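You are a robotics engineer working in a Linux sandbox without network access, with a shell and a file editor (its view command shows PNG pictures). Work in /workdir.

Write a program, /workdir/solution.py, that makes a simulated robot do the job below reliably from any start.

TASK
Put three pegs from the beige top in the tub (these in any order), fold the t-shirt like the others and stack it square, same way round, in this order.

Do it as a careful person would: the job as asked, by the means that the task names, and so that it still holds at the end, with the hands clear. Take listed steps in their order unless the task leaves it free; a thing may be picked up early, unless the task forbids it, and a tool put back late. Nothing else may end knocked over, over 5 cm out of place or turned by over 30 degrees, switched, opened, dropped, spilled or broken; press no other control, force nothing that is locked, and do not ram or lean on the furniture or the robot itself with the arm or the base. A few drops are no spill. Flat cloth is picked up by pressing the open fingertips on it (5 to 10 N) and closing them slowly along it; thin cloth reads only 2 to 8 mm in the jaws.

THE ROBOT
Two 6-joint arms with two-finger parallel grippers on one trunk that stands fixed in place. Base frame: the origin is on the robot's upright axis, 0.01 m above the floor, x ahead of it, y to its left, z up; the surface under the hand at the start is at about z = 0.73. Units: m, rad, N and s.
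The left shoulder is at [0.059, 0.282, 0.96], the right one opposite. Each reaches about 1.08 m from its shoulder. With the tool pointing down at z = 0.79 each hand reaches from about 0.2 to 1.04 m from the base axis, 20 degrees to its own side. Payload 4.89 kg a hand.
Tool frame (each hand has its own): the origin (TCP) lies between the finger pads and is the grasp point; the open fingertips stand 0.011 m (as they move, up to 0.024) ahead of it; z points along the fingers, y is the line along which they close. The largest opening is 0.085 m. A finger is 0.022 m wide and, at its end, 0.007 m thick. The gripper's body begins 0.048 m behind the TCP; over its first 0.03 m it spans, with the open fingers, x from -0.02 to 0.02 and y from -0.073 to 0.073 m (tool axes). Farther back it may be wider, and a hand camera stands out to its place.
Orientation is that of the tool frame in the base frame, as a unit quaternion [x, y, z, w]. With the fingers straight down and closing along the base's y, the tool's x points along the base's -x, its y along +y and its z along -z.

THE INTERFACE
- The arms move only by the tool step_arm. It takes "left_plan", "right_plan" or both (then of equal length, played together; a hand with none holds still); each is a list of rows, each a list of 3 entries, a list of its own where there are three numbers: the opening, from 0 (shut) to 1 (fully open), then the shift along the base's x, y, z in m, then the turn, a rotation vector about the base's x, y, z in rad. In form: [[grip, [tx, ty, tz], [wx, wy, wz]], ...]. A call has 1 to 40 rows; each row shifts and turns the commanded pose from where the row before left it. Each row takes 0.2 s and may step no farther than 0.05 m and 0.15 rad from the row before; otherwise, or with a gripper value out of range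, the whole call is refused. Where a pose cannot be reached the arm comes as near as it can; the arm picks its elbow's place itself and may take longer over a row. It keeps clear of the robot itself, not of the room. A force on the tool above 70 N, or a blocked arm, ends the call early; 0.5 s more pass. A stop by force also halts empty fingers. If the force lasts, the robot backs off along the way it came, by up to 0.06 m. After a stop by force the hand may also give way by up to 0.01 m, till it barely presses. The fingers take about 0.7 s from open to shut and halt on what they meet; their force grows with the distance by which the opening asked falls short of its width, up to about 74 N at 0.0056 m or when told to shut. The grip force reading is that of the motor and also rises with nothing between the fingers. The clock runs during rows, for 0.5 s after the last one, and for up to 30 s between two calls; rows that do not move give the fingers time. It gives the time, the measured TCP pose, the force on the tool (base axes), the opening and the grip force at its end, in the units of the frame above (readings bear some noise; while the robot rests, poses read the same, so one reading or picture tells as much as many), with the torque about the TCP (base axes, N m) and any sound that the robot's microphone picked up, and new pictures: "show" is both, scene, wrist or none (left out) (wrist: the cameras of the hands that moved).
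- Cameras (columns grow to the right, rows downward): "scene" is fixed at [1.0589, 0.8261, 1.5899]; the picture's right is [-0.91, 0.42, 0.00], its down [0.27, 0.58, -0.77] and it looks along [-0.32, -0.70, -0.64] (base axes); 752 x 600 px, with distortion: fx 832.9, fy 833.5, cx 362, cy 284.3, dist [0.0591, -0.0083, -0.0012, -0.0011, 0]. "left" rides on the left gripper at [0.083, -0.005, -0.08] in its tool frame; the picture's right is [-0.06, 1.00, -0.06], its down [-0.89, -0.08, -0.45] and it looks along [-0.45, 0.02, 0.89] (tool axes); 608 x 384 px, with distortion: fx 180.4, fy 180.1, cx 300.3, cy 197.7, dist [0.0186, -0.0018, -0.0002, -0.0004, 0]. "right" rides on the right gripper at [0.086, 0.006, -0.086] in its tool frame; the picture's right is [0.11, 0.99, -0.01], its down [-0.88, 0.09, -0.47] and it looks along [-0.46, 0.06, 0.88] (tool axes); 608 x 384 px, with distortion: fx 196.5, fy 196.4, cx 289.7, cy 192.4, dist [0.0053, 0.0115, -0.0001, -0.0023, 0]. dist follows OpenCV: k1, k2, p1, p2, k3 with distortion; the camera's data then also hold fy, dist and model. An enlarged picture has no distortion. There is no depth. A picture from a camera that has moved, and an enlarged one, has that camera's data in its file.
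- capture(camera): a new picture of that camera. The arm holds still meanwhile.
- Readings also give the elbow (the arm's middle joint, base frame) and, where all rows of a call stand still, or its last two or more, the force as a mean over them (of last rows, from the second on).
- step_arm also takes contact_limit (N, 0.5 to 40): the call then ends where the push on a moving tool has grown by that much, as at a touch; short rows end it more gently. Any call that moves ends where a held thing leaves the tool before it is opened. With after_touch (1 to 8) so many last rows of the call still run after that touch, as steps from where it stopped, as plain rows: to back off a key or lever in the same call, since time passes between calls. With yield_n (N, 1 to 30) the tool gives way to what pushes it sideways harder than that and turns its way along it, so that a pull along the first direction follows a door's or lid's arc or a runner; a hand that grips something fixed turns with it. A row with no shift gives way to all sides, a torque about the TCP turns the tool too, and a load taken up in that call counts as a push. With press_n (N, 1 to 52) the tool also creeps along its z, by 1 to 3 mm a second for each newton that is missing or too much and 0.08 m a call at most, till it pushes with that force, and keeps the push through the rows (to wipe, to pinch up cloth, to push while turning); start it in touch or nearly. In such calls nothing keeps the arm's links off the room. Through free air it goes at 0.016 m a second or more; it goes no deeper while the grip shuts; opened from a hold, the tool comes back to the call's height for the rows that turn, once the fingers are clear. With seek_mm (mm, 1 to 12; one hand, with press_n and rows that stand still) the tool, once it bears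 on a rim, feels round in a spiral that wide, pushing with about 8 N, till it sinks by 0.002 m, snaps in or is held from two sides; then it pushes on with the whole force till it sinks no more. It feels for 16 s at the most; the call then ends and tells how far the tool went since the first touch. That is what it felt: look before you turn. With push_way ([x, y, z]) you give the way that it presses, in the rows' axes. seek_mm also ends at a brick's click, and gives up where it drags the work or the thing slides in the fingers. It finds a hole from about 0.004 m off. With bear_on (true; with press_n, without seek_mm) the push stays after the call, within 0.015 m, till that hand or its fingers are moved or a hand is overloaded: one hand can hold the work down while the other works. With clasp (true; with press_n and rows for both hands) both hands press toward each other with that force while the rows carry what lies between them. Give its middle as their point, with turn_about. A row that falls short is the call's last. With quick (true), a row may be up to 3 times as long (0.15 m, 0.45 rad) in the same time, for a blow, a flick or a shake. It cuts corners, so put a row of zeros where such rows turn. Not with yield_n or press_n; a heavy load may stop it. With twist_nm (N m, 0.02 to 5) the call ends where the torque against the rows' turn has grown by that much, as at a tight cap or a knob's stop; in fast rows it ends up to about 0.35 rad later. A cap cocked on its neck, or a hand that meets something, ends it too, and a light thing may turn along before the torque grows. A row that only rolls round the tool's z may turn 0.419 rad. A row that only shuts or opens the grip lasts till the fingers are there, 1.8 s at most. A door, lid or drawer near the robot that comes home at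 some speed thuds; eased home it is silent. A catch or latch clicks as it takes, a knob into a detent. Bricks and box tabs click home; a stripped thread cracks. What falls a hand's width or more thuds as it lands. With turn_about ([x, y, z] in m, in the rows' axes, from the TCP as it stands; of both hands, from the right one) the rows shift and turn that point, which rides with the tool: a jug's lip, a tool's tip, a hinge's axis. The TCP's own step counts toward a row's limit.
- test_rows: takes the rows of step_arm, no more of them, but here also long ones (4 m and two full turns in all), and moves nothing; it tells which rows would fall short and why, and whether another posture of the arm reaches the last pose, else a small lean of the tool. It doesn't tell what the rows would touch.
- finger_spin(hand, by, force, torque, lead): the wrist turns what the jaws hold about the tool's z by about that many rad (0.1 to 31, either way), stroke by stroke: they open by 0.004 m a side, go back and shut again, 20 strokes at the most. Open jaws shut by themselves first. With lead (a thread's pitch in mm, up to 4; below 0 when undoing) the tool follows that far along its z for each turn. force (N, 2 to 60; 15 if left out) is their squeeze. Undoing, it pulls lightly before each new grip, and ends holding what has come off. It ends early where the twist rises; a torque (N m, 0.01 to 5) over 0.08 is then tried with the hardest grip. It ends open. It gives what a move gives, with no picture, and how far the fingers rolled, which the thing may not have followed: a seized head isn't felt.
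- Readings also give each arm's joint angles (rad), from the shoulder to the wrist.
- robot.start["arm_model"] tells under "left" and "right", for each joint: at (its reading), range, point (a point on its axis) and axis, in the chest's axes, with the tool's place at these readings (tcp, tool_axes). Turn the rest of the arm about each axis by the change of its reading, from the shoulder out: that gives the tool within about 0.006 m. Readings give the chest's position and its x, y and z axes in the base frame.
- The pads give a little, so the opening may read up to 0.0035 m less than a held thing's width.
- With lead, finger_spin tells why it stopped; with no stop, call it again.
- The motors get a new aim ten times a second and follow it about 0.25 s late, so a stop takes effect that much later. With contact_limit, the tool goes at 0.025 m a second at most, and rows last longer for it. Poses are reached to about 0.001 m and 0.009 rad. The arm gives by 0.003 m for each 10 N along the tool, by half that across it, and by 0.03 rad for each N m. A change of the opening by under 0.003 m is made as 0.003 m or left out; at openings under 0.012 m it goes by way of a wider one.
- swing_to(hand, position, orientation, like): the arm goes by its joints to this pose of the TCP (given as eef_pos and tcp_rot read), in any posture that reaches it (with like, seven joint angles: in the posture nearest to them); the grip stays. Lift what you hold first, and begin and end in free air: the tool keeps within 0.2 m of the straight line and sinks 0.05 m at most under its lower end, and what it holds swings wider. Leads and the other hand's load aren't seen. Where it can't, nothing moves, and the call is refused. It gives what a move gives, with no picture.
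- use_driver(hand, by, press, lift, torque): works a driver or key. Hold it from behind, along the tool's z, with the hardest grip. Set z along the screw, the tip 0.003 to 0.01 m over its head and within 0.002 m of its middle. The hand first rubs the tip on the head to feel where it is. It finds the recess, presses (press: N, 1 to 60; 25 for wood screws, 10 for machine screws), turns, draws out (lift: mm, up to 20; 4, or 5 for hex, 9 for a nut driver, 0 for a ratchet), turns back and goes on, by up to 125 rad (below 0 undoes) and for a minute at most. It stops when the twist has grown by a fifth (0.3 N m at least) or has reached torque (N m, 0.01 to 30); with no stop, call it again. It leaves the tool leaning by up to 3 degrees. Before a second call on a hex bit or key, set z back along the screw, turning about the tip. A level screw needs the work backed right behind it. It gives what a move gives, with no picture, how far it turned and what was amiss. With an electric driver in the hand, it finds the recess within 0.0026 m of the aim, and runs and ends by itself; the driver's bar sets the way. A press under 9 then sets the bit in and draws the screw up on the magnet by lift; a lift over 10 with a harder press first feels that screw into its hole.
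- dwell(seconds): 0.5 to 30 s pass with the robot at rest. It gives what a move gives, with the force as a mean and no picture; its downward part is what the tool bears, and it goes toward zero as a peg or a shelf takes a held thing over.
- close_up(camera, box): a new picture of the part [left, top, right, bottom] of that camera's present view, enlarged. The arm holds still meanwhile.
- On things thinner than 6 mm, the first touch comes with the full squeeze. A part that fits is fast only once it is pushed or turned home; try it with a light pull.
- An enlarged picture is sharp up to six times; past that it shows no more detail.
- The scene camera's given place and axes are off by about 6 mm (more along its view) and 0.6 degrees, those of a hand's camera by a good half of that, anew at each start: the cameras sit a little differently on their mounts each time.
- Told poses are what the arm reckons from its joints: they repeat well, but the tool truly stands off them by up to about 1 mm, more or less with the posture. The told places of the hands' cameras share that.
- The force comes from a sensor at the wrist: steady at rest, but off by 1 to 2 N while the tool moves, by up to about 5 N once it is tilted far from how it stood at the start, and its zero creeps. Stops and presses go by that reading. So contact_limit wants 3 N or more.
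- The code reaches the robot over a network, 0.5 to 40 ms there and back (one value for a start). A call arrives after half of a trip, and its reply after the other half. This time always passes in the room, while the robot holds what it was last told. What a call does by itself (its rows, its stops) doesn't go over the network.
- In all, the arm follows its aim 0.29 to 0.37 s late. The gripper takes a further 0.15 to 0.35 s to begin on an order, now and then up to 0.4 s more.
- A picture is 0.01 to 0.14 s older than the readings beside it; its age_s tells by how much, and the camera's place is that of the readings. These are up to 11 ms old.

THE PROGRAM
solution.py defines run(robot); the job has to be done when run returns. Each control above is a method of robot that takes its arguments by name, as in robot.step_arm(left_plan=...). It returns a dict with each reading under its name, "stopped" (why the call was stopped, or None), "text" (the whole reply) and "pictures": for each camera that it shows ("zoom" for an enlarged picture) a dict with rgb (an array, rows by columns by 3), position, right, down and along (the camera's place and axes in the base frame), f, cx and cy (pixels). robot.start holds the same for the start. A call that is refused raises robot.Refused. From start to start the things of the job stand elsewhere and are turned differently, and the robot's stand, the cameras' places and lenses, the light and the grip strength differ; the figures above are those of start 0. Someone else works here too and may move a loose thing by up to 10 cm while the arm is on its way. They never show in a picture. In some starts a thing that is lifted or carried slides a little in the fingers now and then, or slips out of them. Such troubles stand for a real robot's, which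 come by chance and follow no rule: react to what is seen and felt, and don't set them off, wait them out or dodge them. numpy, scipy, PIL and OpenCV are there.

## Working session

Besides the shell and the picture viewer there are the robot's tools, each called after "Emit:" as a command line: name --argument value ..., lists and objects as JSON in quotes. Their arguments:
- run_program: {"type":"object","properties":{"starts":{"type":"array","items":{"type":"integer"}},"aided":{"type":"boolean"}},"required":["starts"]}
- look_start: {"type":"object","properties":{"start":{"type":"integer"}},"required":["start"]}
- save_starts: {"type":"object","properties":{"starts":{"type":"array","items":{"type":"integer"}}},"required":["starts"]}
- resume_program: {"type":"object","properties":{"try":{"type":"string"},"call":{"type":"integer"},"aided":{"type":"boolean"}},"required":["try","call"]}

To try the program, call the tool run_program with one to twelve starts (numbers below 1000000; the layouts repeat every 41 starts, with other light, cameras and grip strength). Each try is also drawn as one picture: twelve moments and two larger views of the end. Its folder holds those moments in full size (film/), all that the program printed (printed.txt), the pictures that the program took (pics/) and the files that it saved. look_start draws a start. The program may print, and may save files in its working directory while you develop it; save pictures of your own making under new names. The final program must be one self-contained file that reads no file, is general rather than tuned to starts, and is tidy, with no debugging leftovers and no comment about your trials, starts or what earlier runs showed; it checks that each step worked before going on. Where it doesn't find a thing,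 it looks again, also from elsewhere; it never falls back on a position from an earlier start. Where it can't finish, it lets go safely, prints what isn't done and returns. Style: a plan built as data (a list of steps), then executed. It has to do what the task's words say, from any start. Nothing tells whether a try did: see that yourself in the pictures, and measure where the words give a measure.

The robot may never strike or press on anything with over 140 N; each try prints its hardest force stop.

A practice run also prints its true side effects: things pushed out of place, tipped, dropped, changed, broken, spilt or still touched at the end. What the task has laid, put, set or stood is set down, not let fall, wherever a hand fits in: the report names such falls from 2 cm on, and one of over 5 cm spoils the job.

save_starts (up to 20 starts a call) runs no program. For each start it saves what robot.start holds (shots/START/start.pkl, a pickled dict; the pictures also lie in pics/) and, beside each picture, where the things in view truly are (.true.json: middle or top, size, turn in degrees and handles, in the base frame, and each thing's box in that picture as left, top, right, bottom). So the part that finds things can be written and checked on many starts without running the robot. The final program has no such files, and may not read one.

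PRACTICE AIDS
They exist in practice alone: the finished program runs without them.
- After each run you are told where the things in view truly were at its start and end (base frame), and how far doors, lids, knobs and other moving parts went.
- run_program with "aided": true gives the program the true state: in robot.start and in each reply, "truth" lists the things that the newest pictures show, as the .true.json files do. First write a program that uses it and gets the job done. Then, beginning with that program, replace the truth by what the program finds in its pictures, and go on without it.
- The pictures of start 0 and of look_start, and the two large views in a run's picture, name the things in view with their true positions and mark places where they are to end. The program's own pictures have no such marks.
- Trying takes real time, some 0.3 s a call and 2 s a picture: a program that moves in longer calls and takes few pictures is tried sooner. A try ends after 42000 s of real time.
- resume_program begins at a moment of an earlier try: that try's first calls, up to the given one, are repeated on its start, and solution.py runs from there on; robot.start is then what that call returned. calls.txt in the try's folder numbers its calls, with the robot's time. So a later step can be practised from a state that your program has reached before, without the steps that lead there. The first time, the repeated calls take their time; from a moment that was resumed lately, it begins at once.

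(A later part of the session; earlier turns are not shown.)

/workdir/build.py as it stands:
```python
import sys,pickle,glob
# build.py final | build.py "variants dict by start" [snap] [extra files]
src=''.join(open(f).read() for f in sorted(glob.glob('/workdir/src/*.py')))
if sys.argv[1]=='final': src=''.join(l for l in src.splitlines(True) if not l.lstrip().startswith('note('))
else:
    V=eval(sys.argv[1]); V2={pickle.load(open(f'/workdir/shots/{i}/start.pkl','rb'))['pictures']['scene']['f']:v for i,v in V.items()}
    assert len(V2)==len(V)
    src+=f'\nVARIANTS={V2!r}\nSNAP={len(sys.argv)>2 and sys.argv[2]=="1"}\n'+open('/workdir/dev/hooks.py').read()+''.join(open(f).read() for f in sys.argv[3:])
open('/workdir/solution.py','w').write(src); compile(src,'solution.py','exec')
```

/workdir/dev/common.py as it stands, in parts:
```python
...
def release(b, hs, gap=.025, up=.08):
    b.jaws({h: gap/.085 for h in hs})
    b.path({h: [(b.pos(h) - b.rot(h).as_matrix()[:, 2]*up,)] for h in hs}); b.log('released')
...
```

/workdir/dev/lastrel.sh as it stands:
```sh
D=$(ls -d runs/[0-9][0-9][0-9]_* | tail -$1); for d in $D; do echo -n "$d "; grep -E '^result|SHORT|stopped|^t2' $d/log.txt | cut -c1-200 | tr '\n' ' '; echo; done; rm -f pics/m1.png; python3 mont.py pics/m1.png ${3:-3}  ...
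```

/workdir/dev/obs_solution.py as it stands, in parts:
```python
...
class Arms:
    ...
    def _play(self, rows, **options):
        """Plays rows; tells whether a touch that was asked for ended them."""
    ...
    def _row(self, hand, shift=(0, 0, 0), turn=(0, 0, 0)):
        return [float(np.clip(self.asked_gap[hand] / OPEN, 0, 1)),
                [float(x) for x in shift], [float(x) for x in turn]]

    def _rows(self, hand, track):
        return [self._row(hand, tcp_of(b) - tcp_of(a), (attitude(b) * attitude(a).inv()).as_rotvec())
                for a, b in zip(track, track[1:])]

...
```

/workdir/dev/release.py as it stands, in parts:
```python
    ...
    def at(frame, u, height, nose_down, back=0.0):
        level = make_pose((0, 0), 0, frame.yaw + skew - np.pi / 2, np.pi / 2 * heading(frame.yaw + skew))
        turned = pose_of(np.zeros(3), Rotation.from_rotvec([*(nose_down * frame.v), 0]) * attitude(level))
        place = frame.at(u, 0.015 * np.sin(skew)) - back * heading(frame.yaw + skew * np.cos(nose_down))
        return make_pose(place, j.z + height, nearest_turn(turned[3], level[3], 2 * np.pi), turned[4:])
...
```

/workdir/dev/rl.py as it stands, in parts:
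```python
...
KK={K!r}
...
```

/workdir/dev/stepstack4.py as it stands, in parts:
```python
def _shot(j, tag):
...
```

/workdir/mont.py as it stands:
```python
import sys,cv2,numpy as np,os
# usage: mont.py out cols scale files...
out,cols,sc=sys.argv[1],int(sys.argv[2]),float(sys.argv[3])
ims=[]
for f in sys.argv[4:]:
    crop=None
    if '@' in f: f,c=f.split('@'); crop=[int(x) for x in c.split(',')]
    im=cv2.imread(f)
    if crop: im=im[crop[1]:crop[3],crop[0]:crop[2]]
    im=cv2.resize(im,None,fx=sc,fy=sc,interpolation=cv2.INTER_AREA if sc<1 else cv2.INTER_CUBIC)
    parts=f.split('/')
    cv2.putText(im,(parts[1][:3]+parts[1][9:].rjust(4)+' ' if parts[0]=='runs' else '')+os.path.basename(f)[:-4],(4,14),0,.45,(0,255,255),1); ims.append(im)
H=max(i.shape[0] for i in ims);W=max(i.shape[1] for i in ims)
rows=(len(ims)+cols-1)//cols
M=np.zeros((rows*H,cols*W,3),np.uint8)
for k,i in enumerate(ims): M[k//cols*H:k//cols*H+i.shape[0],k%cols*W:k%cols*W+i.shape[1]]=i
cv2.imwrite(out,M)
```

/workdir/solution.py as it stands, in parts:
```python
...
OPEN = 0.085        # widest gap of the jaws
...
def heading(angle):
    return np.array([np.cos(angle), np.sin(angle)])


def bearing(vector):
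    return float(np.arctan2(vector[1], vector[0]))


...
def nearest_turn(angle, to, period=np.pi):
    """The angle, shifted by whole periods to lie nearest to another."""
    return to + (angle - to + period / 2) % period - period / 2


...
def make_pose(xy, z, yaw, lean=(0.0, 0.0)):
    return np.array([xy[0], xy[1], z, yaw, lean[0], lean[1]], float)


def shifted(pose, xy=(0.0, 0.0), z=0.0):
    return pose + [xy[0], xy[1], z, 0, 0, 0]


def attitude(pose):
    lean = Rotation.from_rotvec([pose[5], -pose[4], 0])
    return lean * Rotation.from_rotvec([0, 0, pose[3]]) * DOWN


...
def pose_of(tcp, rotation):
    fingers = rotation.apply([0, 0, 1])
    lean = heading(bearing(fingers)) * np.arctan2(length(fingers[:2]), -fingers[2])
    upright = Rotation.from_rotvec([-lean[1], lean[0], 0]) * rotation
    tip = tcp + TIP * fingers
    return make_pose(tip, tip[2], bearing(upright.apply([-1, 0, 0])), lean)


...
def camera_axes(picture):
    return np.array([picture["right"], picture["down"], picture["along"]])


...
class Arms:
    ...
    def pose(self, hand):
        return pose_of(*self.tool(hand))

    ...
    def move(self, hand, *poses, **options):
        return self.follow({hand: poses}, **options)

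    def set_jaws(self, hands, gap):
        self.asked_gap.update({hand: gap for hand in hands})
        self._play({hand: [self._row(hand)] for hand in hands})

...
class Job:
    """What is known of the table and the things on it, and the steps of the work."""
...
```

View /workdir/pics/m1.png

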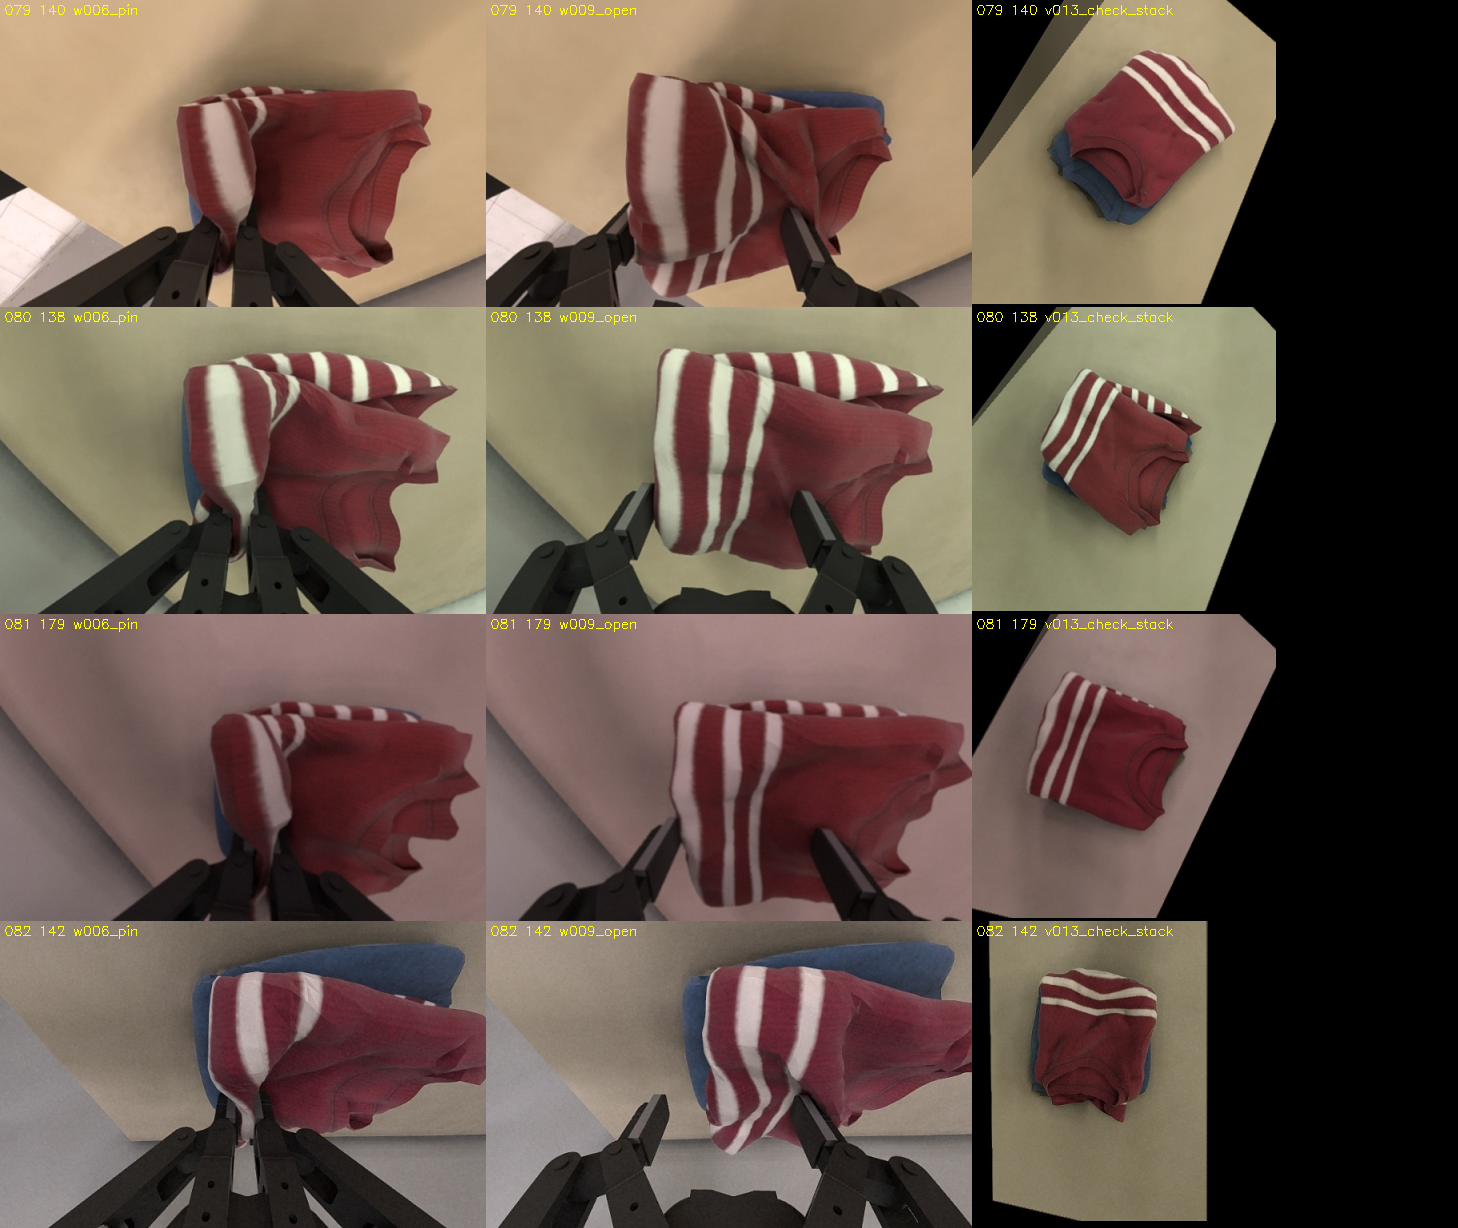

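```bash
cd /workdir && python3 build.py "{}" && cat >> solution.py <<'E'
def _obs(j):
    a=j.arms; r=a.robot; a.asked_gap['right']=0; j.z=.7439
    tip=a.pose('right')
    # carry the packet to the middle, upright, hind finger toward the robot
    up=shifted(tip,z=.17)
    level=make_pose((0,0),0,-np.pi/2-.6,np.pi/2*heading(-.6))
    t=pose_of(np.zeros(3),Rotation.from_rotvec([*(1.3*heading(np.pi/2-.6)),0])*attitude(level))
    mid=make_pose((.85,-.15),j.z+.15,nearest_turn(t[3],tip[3],2*np.pi),t[4:])
    a.move('right',up,shifted(mid,z=.07),mid,speed=.14)
    eye=np.array([.68,0.0]); b=bearing(mid[:2]-eye)
    a.move('left',make_pose((.6,.15),1.0,b,.5*heading(b)),make_pose(eye,j.z+.13,b,1.15*heading(b)),gap=OPEN)
    p=r.capture(camera='left')['pictures']['left']
    ray=camera_axes(p)@(mid[:3]+[0,0,.01]-p['position']); c=np.array([p['cx'],p['cy']])+p['f']*ray[:2]/ray[2]
    def shot(tag):
        z=r.close_up(camera='left',box=[int(x) for x in (c[0]-52,c[1]-33,c[0]+52,c[1]+33)])['pictures']['zoom']
        cv2.imwrite(f'o{r.n:03d}_{tag}.jpg',np.clip(z['rgb'][::-1,::-1,::-1]*1.6,0,255).astype('uint8'))
        z=r.close_up(camera='right',box=[170,200,360,320])['pictures']['zoom']
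        cv2.imwrite(f'p{r.n:03d}_{tag}.jpg',np.clip(z['rgb'][:,:,::-1]*1.5,0,255).astype('uint8'))
    shot('held')
    for g in (.02,.06):
        a.set_jaws(['right'],g); shot(str(g)[2:])
PLAN=[('obs',_obs)]
Job.stand_clear=lambda j:None
E
```

```text
(no output)
```

Emit:
resume_program --try "063_start140" --call 153

```text
start 140: the program ran to its end; ended at 311 s after 13 calls; force stops 0; side effects: none; picture: runs/083_start140/film.png
truly, at the start (base frame, m): peg middle [0.692, 0.046, 0.749], turned -64.0 degrees; shirt tub top [0.888, 0.16, 0.748], turned -97.0 degrees; peg middle [0.762, 0.155, 0.749], turned -92.0 degrees; peg middle [0.796, 0.067, 0.749], turned -92.0 degrees; striped t-shirt middle [0.875, -0.132, 0.747], its own corners (two of the hem, then the upper outer ends) [[0.682, -0.02, 0.746], [0.71, -0.287, 0.748], [0.926, -0.225, 0.769], [0.944, 0.081, 0.747]], the middle of its top edge [1.035, -0.121, 0.745], 100% lying open; folded blue t-shirt middle [0.899, -0.452, 0.773]; folded green t-shirt middle [0.9, -0.46, 0.753]; tub middle [0.888, 0.16, 0.76], turned -97.0 degrees
truly, at the end (base frame, m): peg middle [0.914, 0.157, 0.753], turned -98.0 degrees; shirt tub top [0.889, 0.16, 0.748], turned -97.0 degrees; peg middle [0.893, 0.159, 0.753], turned -97.0 degrees; peg middle [0.869, 0.161, 0.753], turned -98.0 degrees; striped t-shirt middle [0.878, -0.167, 0.765], its own corners (two of the hem, then the upper outer ends) [[0.875, -0.104, 0.745], [0.786, -0.143, 0.758], [0.858, -0.119, 0.766], [0.841, -0.197, 0.772]], the middle of its top edge [0.883, -0.161, 0.746], 23% lying open; tub middle [0.889, 0.16, 0.76], turned -97.0 degrees; folded blue t-shirt middle [0.899, -0.451, 0.773]; folded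 green t-shirt middle [0.9, -0.46, 0.753]
```

```bash
cd /workdir && d=$(ls -d runs/[0-9][0-9][0-9]_* | tail -1); cat $d/log.txt | cut -c1-200; rm -f pics/m0.png; python3 mont.py pics/m0.png 3 1 $d/o[0-9]*.jpg $d/p[0-9]*.jpg
```

```text
[3]  t=304.4 w=64 | r [0.8456, -0.1464, 0.9156] F[1.1, 0.7, 0.6] g0.0053 61.6 
[4]  t=307.7 w=98 | l [0.6644, 0.0133, 0.8829] F[-0.3, 3.5, -1.2] g0.0851 0.0 
[8]  t=309.0 w=109 | r [0.8456, -0.1468, 0.9161] F[0.6, 0.4, 0.9] g0.0203 0.2 
[11]  t=310.5 w=116 | r [0.8455, -0.1467, 0.9161] F[0.9, 0.5, 1.0] g0.0605 0.1 
z 0.7439 table None pile None err {'left': array([0., 0., 0., 0., 0., 0.]), 'right': array([0., 0., 0., 0., 0., 0.])}
```

View /workdir/pics/m0.png

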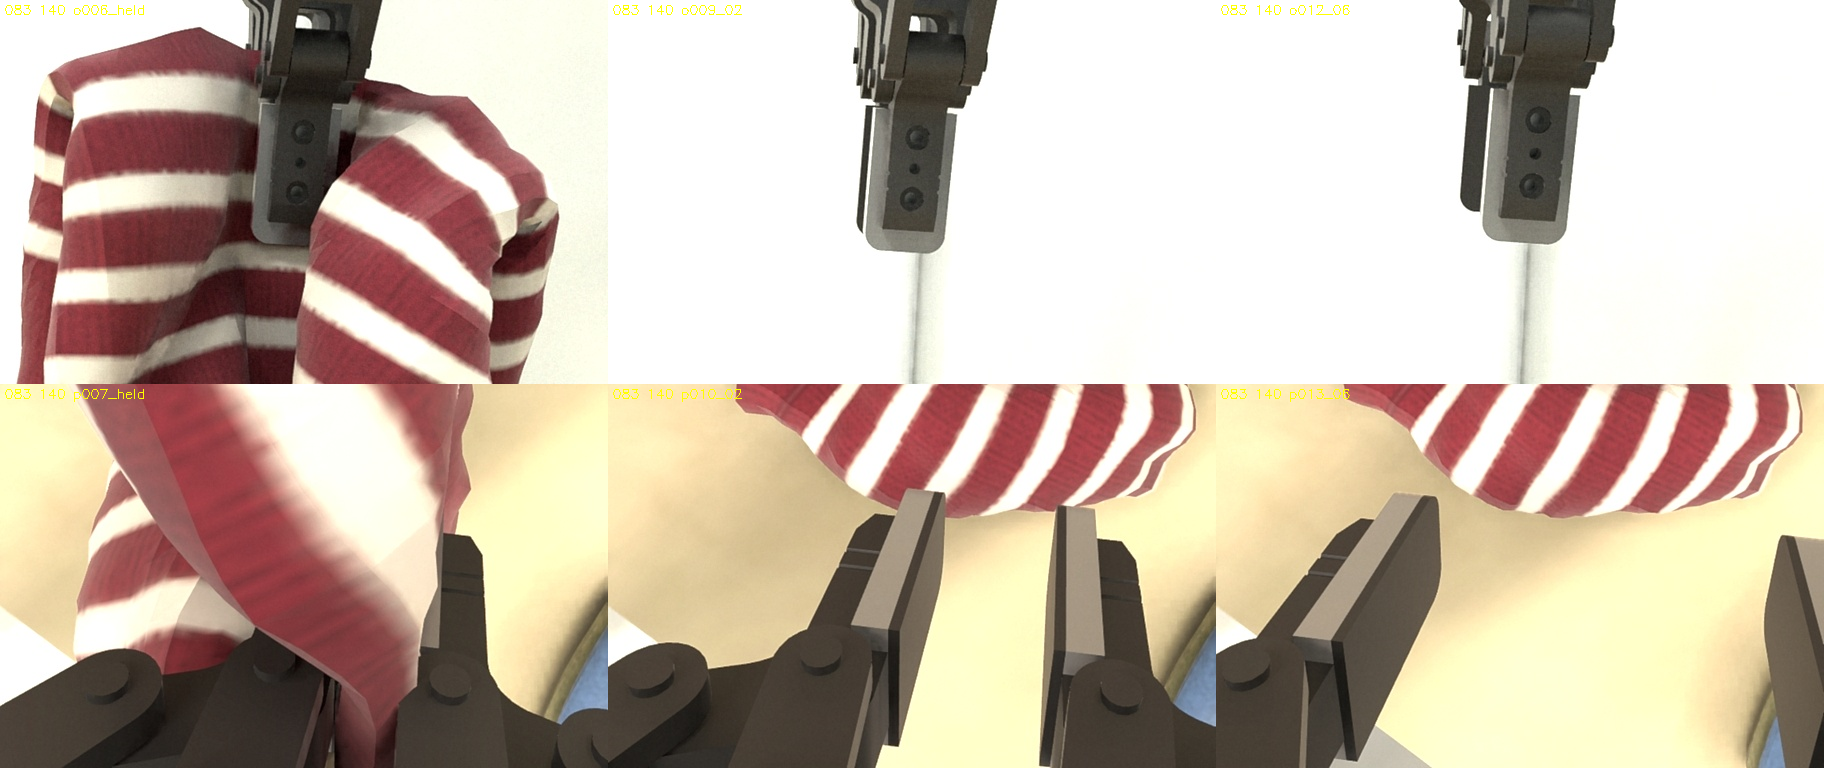

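```bash
cd /workdir && cp dev/release.py dev/release_upright.py && python3 - <<'E'
s=open('dev/release.py').read().split("    h=KK")[0]
s+='''    g1=KK.get('g',.05); s,c=np.sin(steep),np.cos(steep); share=KK.get('share',1)
    u1,h1=end+share*g1/2*s,top+.022+share*g1/2*c+KK.get('up',0)
    n=6; rows=a._rows('right',np.linspace(a.pose('right'),at(pile,u1,h1,steep),n+1)); rows=[a._row('right')]+rows
    for row,g in zip(rows,[*np.linspace(.007,g1,n+1)[1:],g1]): row[0]=float(min(1,g/OPEN))
    a.asked_gap['right']=g1; a._play({'right':rows})
    if KK.get('shot'): _shot(j,'open')
    d=bite+.025; w=KK.get('w',steep)
    a.move('right',at(pile,u1,h1+d*np.sin(w),steep,d*np.cos(w)),speed=.08)
    if KK.get('shot'): _shot(j,'back')
    a.move('right',at(pile,u1,top+.13,steep,d*np.cos(w)),at(pile, end, top + 0.17, max(steep + 0.1, 1.2), bite*c),speed=.08)
'''
open('dev/release.py','w').write(s)
E
python3 dev/rl.py "dict(shot=1)" 063_start138 063_start140 063_start141 063_start179 063_start142 063_start137 062_start131 062_start127
```

```text
063_start138 158; 063_start140 153; 063_start141 181; 063_start179 153; 063_start142 194; 063_start137 167; 062_start131 193; 062_start127 209; 
```

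Emit:
resume_program --try "063_start140" --call 153

```text
start 140: the program ran to its end; ended at 308 s after 12 calls; force stops 0; side effects: none; picture: runs/084_start140/film.png
truly, at the start (base frame, m): peg middle [0.692, 0.046, 0.749], turned -64.0 degrees; shirt tub top [0.888, 0.16, 0.748], turned -97.0 degrees; peg middle [0.762, 0.155, 0.749], turned -92.0 degrees; peg middle [0.796, 0.067, 0.749], turned -92.0 degrees; striped t-shirt middle [0.875, -0.132, 0.747], its own corners (two of the hem, then the upper outer ends) [[0.682, -0.02, 0.746], [0.71, -0.287, 0.748], [0.926, -0.225, 0.769], [0.944, 0.081, 0.747]], the middle of its top edge [1.035, -0.121, 0.745], 100% lying open; folded blue t-shirt middle [0.899, -0.452, 0.773]; folded green t-shirt middle [0.9, -0.46, 0.753]; tub middle [0.888, 0.16, 0.76], turned -97.0 degrees
truly, at the end (base frame, m): peg middle [0.914, 0.157, 0.753], turned -98.0 degrees; shirt tub top [0.889, 0.16, 0.748], turned -97.0 degrees; peg middle [0.893, 0.159, 0.753], turned -97.0 degrees; peg middle [0.869, 0.161, 0.753], turned -98.0 degrees; striped t-shirt middle [0.898, -0.441, 0.799], its own corners (two of the hem, then the upper outer ends) [[0.981, -0.48, 0.799], [0.942, -0.537, 0.796], [0.938, -0.438, 0.797], [0.87, -0.481, 0.805]], the middle of its top edge [0.961, -0.489, 0.804], 26% lying open; folded blue t-shirt middle [0.899, -0.451, 0.772]; folded green t-shirt middle [0.9, -0.46, 0.753]
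The shirt is stacked, its edges within 6 mm of the pile's.
```

Emit:
resume_program --try "063_start138" --call 158

```text
start 138: the program ran to its end; ended at 331 s after 12 calls; force stops 0; side effects: none; picture: runs/085_start138/film.png
truly, at the start (base frame, m): peg middle [0.676, 0.074, 0.74], turned -80.0 degrees; shirt tub top [0.874, 0.161, 0.74], turned -72.0 degrees; peg middle [0.761, 0.203, 0.74], turned -92.0 degrees; peg middle [0.735, 0.033, 0.74], turned -111.0 degrees; striped t-shirt middle [0.846, -0.144, 0.739], its own corners (two of the hem, then the upper outer ends) [[0.659, -0.019, 0.737], [0.682, -0.287, 0.74], [0.959, -0.336, 0.738], [0.83, -0.074, 0.749]], the middle of its top edge [1.009, -0.121, 0.737], 95% lying open; tub middle [0.874, 0.161, 0.75], turned -72.0 degrees
truly, at the end (base frame, m): peg middle [0.9, 0.167, 0.744], turned -72.0 degrees; shirt tub top [0.874, 0.161, 0.739], turned -72.0 degrees; peg middle [0.88, 0.161, 0.744], turned -73.0 degrees; peg middle [0.855, 0.154, 0.744], turned -72.0 degrees; striped t-shirt middle [0.864, -0.494, 0.791], its own corners (two of the hem, then the upper outer ends) [[0.837, -0.384, 0.784], [0.885, -0.43, 0.776], [0.931, -0.496, 0.775], [0.905, -0.517, 0.801]], the middle of its top edge [0.91, -0.428, 0.798], 27% lying open
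The shirt is stacked, its edges within 12 mm of the pile's.
```

Emit:
resume_program --try "063_start179" --call 153

```text
start 179: the program ran to its end; ended at 298 s after 12 calls; force stops 0; side effects: none; picture: runs/086_start179/film.png
truly, at the start (base frame, m): peg middle [0.676, 0.074, 0.74], turned -80.0 degrees; shirt tub top [0.874, 0.161, 0.74], turned -72.0 degrees; peg middle [0.761, 0.203, 0.74], turned -92.0 degrees; peg middle [0.735, 0.033, 0.74], turned -111.0 degrees; striped t-shirt middle [0.846, -0.144, 0.739], its own corners (two of the hem, then the upper outer ends) [[0.659, -0.019, 0.737], [0.682, -0.287, 0.74], [0.959, -0.336, 0.738], [0.83, -0.074, 0.749]], the middle of its top edge [1.009, -0.121, 0.737], 95% lying open; tub middle [0.874, 0.161, 0.75], turned -72.0 degrees
truly, at the end (base frame, m): peg middle [0.901, 0.166, 0.744], turned -73.0 degrees; shirt tub top [0.874, 0.161, 0.739], turned -72.0 degrees; peg middle [0.88, 0.158, 0.744], turned -73.0 degrees; peg middle [0.856, 0.151, 0.744], turned -72.0 degrees; striped t-shirt middle [0.859, -0.508, 0.787], its own corners (two of the hem, then the upper outer ends) [[0.844, -0.405, 0.794], [0.941, -0.441, 0.795], [0.868, -0.493, 0.785], [0.897, -0.513, 0.789]], the middle of its top edge [0.891, -0.429, 0.79], 28% lying open; folded blue t-shirt middle [0.867, -0.493, 0.764]; folded green t-shirt middle [0.874, -0.489, 0.745]
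The shirt is stacked, its edges within 7 mm of the pile's.
```

Emit:
resume_program --try "063_start142" --call 194

```text
start 142: the program ran to its end; ended at 392 s after 12 calls; force stops 0; side effects: none; picture: runs/087_start142/film.png
truly, at the start (base frame, m): peg middle [0.704, 0.102, 0.739], turned -94.0 degrees; shirt tub top [0.892, 0.086, 0.737], turned -111.0 degrees; peg middle [0.755, 0.018, 0.739], turned -101.0 degrees; peg middle [0.783, 0.165, 0.739], turned -97.0 degrees; striped t-shirt middle [0.838, -0.217, 0.736], its own corners (two of the hem, then the upper outer ends) [[0.658, -0.079, 0.736], [0.653, -0.348, 0.738], [0.922, -0.427, 0.737], [0.929, -0.009, 0.737]], the middle of its top edge [0.998, -0.219, 0.735], 100% lying open; tub middle [0.892, 0.086, 0.748], turned -111.0 degrees; folded blue t-shirt middle [0.807, -0.579, 0.763]
truly, at the end (base frame, m): peg middle [0.916, 0.079, 0.742], turned -111.0 degrees; shirt tub top [0.892, 0.086, 0.737], turned -111.0 degrees; peg middle [0.895, 0.085, 0.742], turned -111.0 degrees; peg middle [0.872, 0.093, 0.742], turned -111.0 degrees; striped t-shirt middle [0.803, -0.578, 0.791], its own corners (two of the hem, then the upper outer ends) [[0.907, -0.556, 0.785], [0.9, -0.629, 0.773], [0.769, -0.617, 0.78], [0.789, -0.616, 0.804]], the middle of its top edge [0.88, -0.584, 0.797], 24% lying open; folded blue t-shirt middle [0.805, -0.579, 0.762]; folded green t-shirt middle [0.813, -0.584, 0.743]
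The shirt is stacked, its edges within 23 mm of the pile's.
```

```bash
cd /workdir && bash dev/lastrel.sh 4 0.7
```

```text
runs/084_start140 result [0.178 0.147] [ 6.  3. -5.  6.] 0.0 pile [0.169 0.152] 
runs/085_start138 result [0.177 0.154] [-2.  4. 12.  5.] -0.17 pile [0.17  0.153] 
runs/086_start179 result [0.172 0.154] [ 7. -2.  5.  2.] 0.01 pile [0.168 0.153] 
runs/087_start142 result [0.193 0.134] [  1.  23. -10.  -1.] -0.02 pile [0.17  0.152] 
```

View /workdir/pics/m1.png

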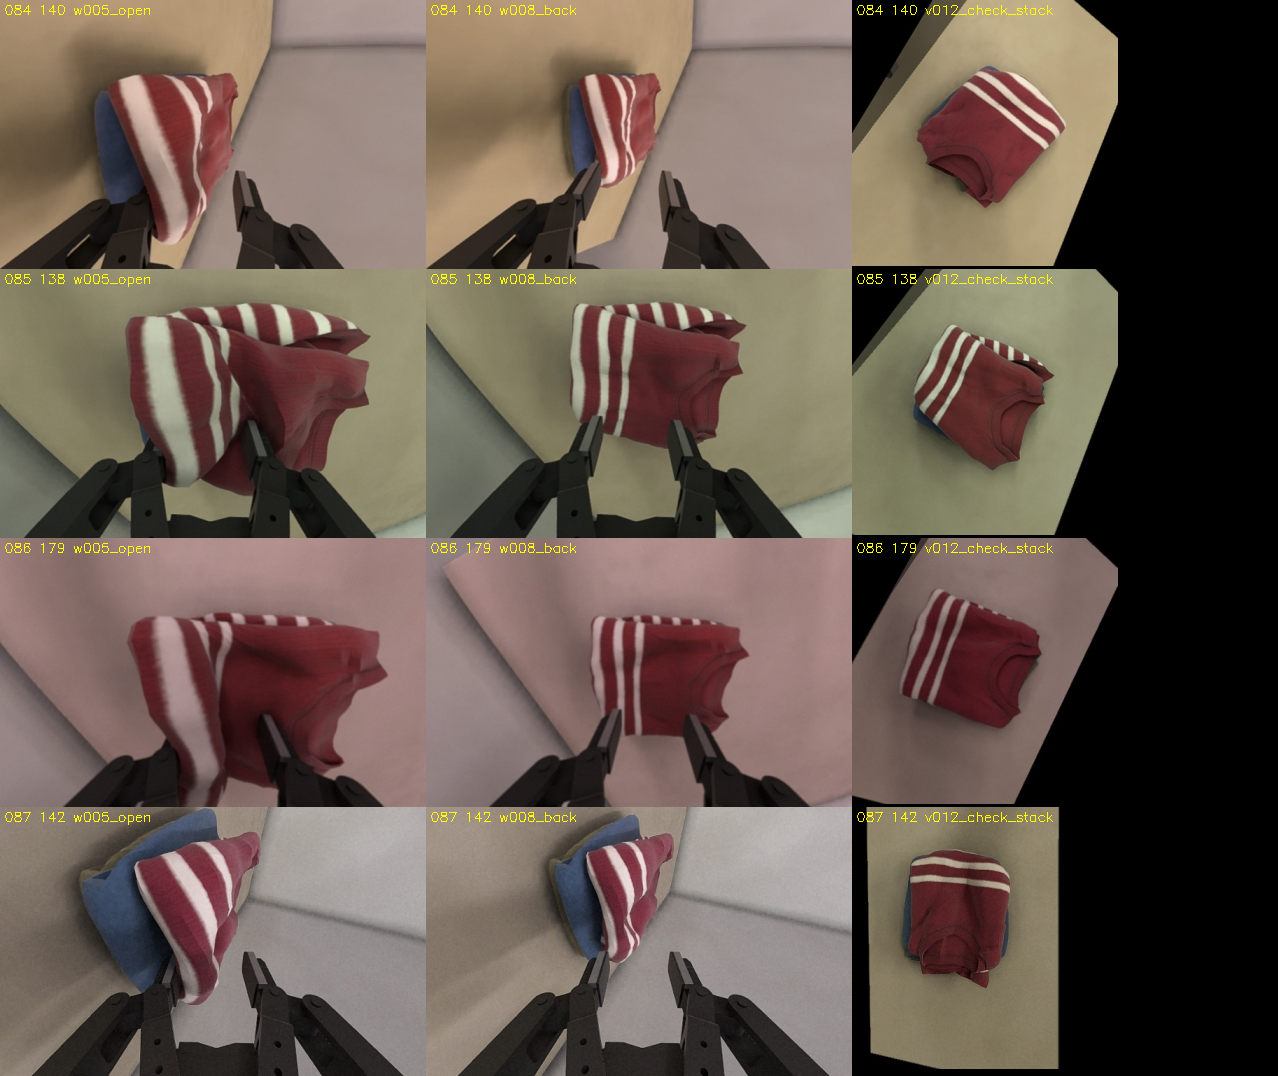

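```bash
cd /workdir && cat dev/pk.py dev/fin.py; python3 dev/pk.py 063; python3 dev/fin.py 063; python3 dev/fin.py 062; rm -f pics/m0.png; F=""; for s in 141 142 137 125 136; do F="$F $(ls runs/063_start$s/v*_fold_half.jpg | tail -1)@100,100,340,340"; done; for s in 141 142 137 125 136; do F="$F $(ls runs/063_start$s/v*[0-9]_stack.jpg | tail -1)@100,100,340,340"; done; for s in 141 142 137 125 136; do F="$F $(ls runs/063_start$s/v*check_stack.jpg | tail -1)@130,130,390,390"; done; python3 mont.py pics/m0.png 5 1.4 $F
```

```text
import sys,glob,pickle,re,numpy as np
exec(open('/workdir/src/a_geom.py').read())
D=sorted(glob.glob('runs/[0-9]*'))[-int(sys.argv[1]):] if len(sys.argv[1])<3 else sorted(glob.glob(f'runs/{sys.argv[1]}_*'))
for d in D:
    f=sorted(glob.glob(d+'/v*fold_half.pkl'))
    if not f: continue
    x=pickle.load(open(f[-1],'rb')); t=x['truth']
    m=re.search(r'^packet.*',open(d+'/log.txt').read(),re.M)
    if not t or not m: continue
    L,W,u,v,y=map(float,re.findall(r'-?\d+\.\d*(?:e-\d+)?',m[0]))
    F=Frame(*x['table']).moved(u,v,y).moved(L/2)
    s=[a for a in t if a['name']=='striped t-shirt'][0]
    loc=lambda P:np.round(1000*np.column_stack([F.local(np.atleast_2d(P)[:,:2]),np.atleast_2d(P)[:,2]-x['z0']])).astype(int).tolist()
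    print(d[5:],round(L,3),round(W,3),'hem',*loc(s['own_corners'][:2]),'cuffs',*loc(s['own_corners'][2:]),'neck',*loc(s['neck']),'top',round(1000*(s['top_z']-x['z0'])))
import sys,glob,pickle,numpy as np
for d in sorted(glob.glob(f'runs/{sys.argv[1]}_*'),key=lambda d:int(d.split('start')[1].split('_')[0])):
    f=sorted(glob.glob(d+'/v*check_stack.pkl'))
    if not f: continue
    x=pickle.load(open(f[-1],'rb')); t=x['truth']
    if not t: continue
    t=t['things'] if isinstance(t,dict) else t
    if len(sys.argv)>2: print(t); break
    s=[a for a in t if a['name']=='striped t-shirt'][0]; b=[a for a in t if 'blue' in a['name']]
    o,y=x['pile']; R=np.array([[np.cos(y),np.sin(y)],[-np.sin(y),np.cos(y)]])
    loc=lambda P:np.round(1000*np.column_stack([(np.atleast_2d(P)[:,:2]-o)@R.T,np.atleast_2d(P)[:,2]-x['z0']])).astype(int).tolist()
    print(d.split('start')[1],'c',*loc(s['centre']),'size',s.get('size'),'hem',*loc(s['own_corners'][:2]),'cuffs',*loc(s['own_corners'][2:]),'neck',*loc(s['neck']),'top',round(1000*(s['top_z']-x['z0'])),'blue',b and loc(b[0]['centre']))
063_start125 0.167 0.15 hem [78, 25, 11] [67, -24, 8] cuffs [18, 22, 11] [-5, -37, 13] neck [73, 13, 12] top 35
063_start130 0.174 0.151 hem [66, 27, 14] [68, -33, 17] cuffs [14, 13, 5] [7, -46, 16] neck [78, -1, 25] top 42
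063_start132 0.171 0.149 hem [66, 23, 10] [65, -30, 12] cuffs [18, -12, 4] [-21, -31, 16] neck [74, 4, 12] top 39
063_start136 0.166 0.16 hem [77, 58, 9] [65, -35, 10] cuffs [10, -17, 5] [-11, -40, 19] neck [71, 9, 7] top 37
063_start137 0.169 0.16 hem [57, 28, 12] [77, -41, 14] cuffs [15, 6, 4] [-5, -35, 12] neck [76, 2, 6] top 37
063_start138 0.169 0.162 hem [82, 49, 10] [71, -39, 15] cuffs [2, -69, 12] [-8, -34, 25] neck [72, -1, 7] top 38
063_start139 0.174 0.153 hem [48, 12, 12] [76, -33, 18] cuffs [0, -43, 9] [0, -27, 28] neck [77, -3, 11] top 39
063_start140 0.169 0.154 hem [73, 28, 14] [68, -34, 15] cuffs [19, 35, 16] [-2, -44, 18] neck [74, 5, 16] top 37
063_start141 0.171 0.157 hem [90, 61, 8] [56, -11, 13] cuffs [25, 11, 5] [-15, -36, 16] neck [67, 3, 13] top 36
063_start142 0.172 0.159 hem [67, 27, 8] [56, -26, 13] cuffs [-45, -60, 13] [-16, -39, 18] neck [73, 1, 19] top 36
063_start170 0.169 0.145 hem [84, 29, 14] [75, -30, 15] cuffs [10, 42, 9] [4, -38, 20] neck [65, -6, 9] top 39
063_start179 0.172 0.157 hem [77, 38, 16] [75, -41, 15] cuffs [19, -3, 4] [3, -33, 16] neck [75, 3, 8] top 37
125 c [-3, 1, 53] size None hem [91, 19, 56] [101, -31, 41] cuffs [21, 18, 52] [-12, -41, 56] neck [68, 5, 56] top 75 blue [[-2, 0, 28]]
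130 c [-16, 2, 54] size None hem [64, 31, 56] [71, -13, 57] cuffs [6, 12, 47] [0, -48, 59] neck [71, -2, 64] top 74 blue [[1, -1, 29]]
132 c [-11, -4, 53] size None hem [70, 10, 54] [64, -19, 49] cuffs [9, -7, 49] [-27, -36, 53] neck [68, -4, 62] top 75 blue [[1, 1, 28]]
136 c [-5, -2, 55] size None hem [95, 39, 50] [77, -18, 51] cuffs [7, -13, 49] [-10, -43, 63] neck [70, 8, 64] top 76 blue [[0, 0, 29]]
137 c [-4, 2, 56] size None hem [77, 32, 52] [97, -34, 56] cuffs [11, 7, 55] [-5, -37, 61] neck [77, -1, 61] top 79 blue [[0, 0, 28]]
138 c [-84, -5, 39] size None hem [4, 78, 55] [-11, 14, 46] cuffs [-54, -66, 38] [-96, -55, 48] neck [-16, -25, 63] top 83 blue []
139 c [-16, 2, 53] size None hem [47, 22, 51] [67, -44, 65] cuffs [-4, -44, 47] [-4, -24, 61] neck [70, 1, 46] top 83 blue [[-1, 2, 29]]
140 c [-62, 1, 45] size None hem [28, 21, 55] [34, -43, 52] cuffs [-34, 28, 53] [-61, -48, 56] neck [14, 3, 61] top 73 blue [[-1, -1, 28]]
141 c [-4, 1, 56] size None hem [109, 62, 38] [72, 6, 60] cuffs [22, 15, 51] [-15, -37, 68] neck [66, 0, 64] top 78 blue [[0, 2, 28]]
142 c [-3, 1, 57] size None hem [101, 26, 52] [96, -47, 40] cuffs [-36, -39, 47] [-16, -37, 71] neck [74, -3, 64] top 81 blue [[-1, 0, 29]]
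170 c [-10, 1, 53] size None hem [81, 28, 53] [79, -18, 54] cuffs [3, 44, 47] [-1, -40, 54] neck [61, -7, 57] top 73 blue [[-1, 0, 28]]
179 c [-17, 0, 52] size None hem [72, 53, 59] [75, -51, 60] cuffs [0, -4, 50] [-7, -37, 53] neck [67, 0, 54] top 70 blue [[0, -2, 28]]
95 c [-14, -2, 55] size None hem [71, 7, 49] [58, -26, 58] cuffs [-6, -60, 50] [-18, -1, 46] neck [63, 6, 54] top 76 blue [[0, 2, 29]]
99 c [-7, 1, 53] size None hem [73, 19, 52] [84, -23, 56] cuffs [-2, 32, 48] [1, -48, 53] neck [73, -1, 67] top 77 blue [[2, -2, 28]]
123 c [-6, 1, 53] size None hem [73, 20, 56] [67, -5, 52] cuffs [13, 20, 43] [-9, -40, 58] neck [73, 6, 56] top 73 blue [[-1, 1, 29]]
124 c [-13, 5, 55] size None hem [69, 27, 56] [69, -7, 61] cuffs [16, 1, 43] [-1, -45, 58] neck [71, 10, 62] top 77 blue [[2, 0, 29]]
126 c [-3, -1, 56] size None hem [86, 26, 54] [78, -12, 53] cuffs [34, 19, 52] [19, -33, 55] neck [72, 0, 65] top 81 blue [[-1, 1, 29]]
127 c [-12, 2, 53] size None hem [78, 27, 46] [67, -7, 52] cuffs [-6, 33, 50] [-18, -34, 64] neck [70, 9, 54] top 76 blue [[1, -1, 28]]
128 c [-6, 4, 53] size None hem [77, 28, 50] [91, -20, 56] cuffs [-2, -30, 49] [-24, 33, 48] neck [69, 3, 64] top 77 blue [[-1, 1, 28]]
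129 c [-6, 0, 53] size None hem [83, 15, 54] [82, -24, 52] cuffs [-8, 26, 48] [-15, -39, 53] neck [71, 0, 65] top 72 blue [[-3, 0, 29]]
131 c [-11, 1, 53] size None hem [79, 14, 55] [72, -17, 54] cuffs [12, 30, 54] [-18, -51, 59] neck [69, 9, 62] top 71 blue [[1, 0, 28]]
133 c [-5, 0, 55] size None hem [75, 26, 53] [69, -3, 68] cuffs [-24, -51, 60] [-13, -36, 60] neck [70, -8, 71] top 77 blue [[-2, 0, 29]]
134 c [-6, 1, 52] size None hem [77, 24, 51] [80, -17, 55] cuffs [3, 42, 47] [-3, -54, 52] neck [77, 4, 60] top 71 blue [[-1, 0, 29]]
135 c [-8, 0, 55] size None hem [71, 15, 64] [78, -1, 48] cuffs [7, -15, 48] [-5, -40, 58] neck [72, 3, 67] top 78 blue [[0, 0, 28]]
```

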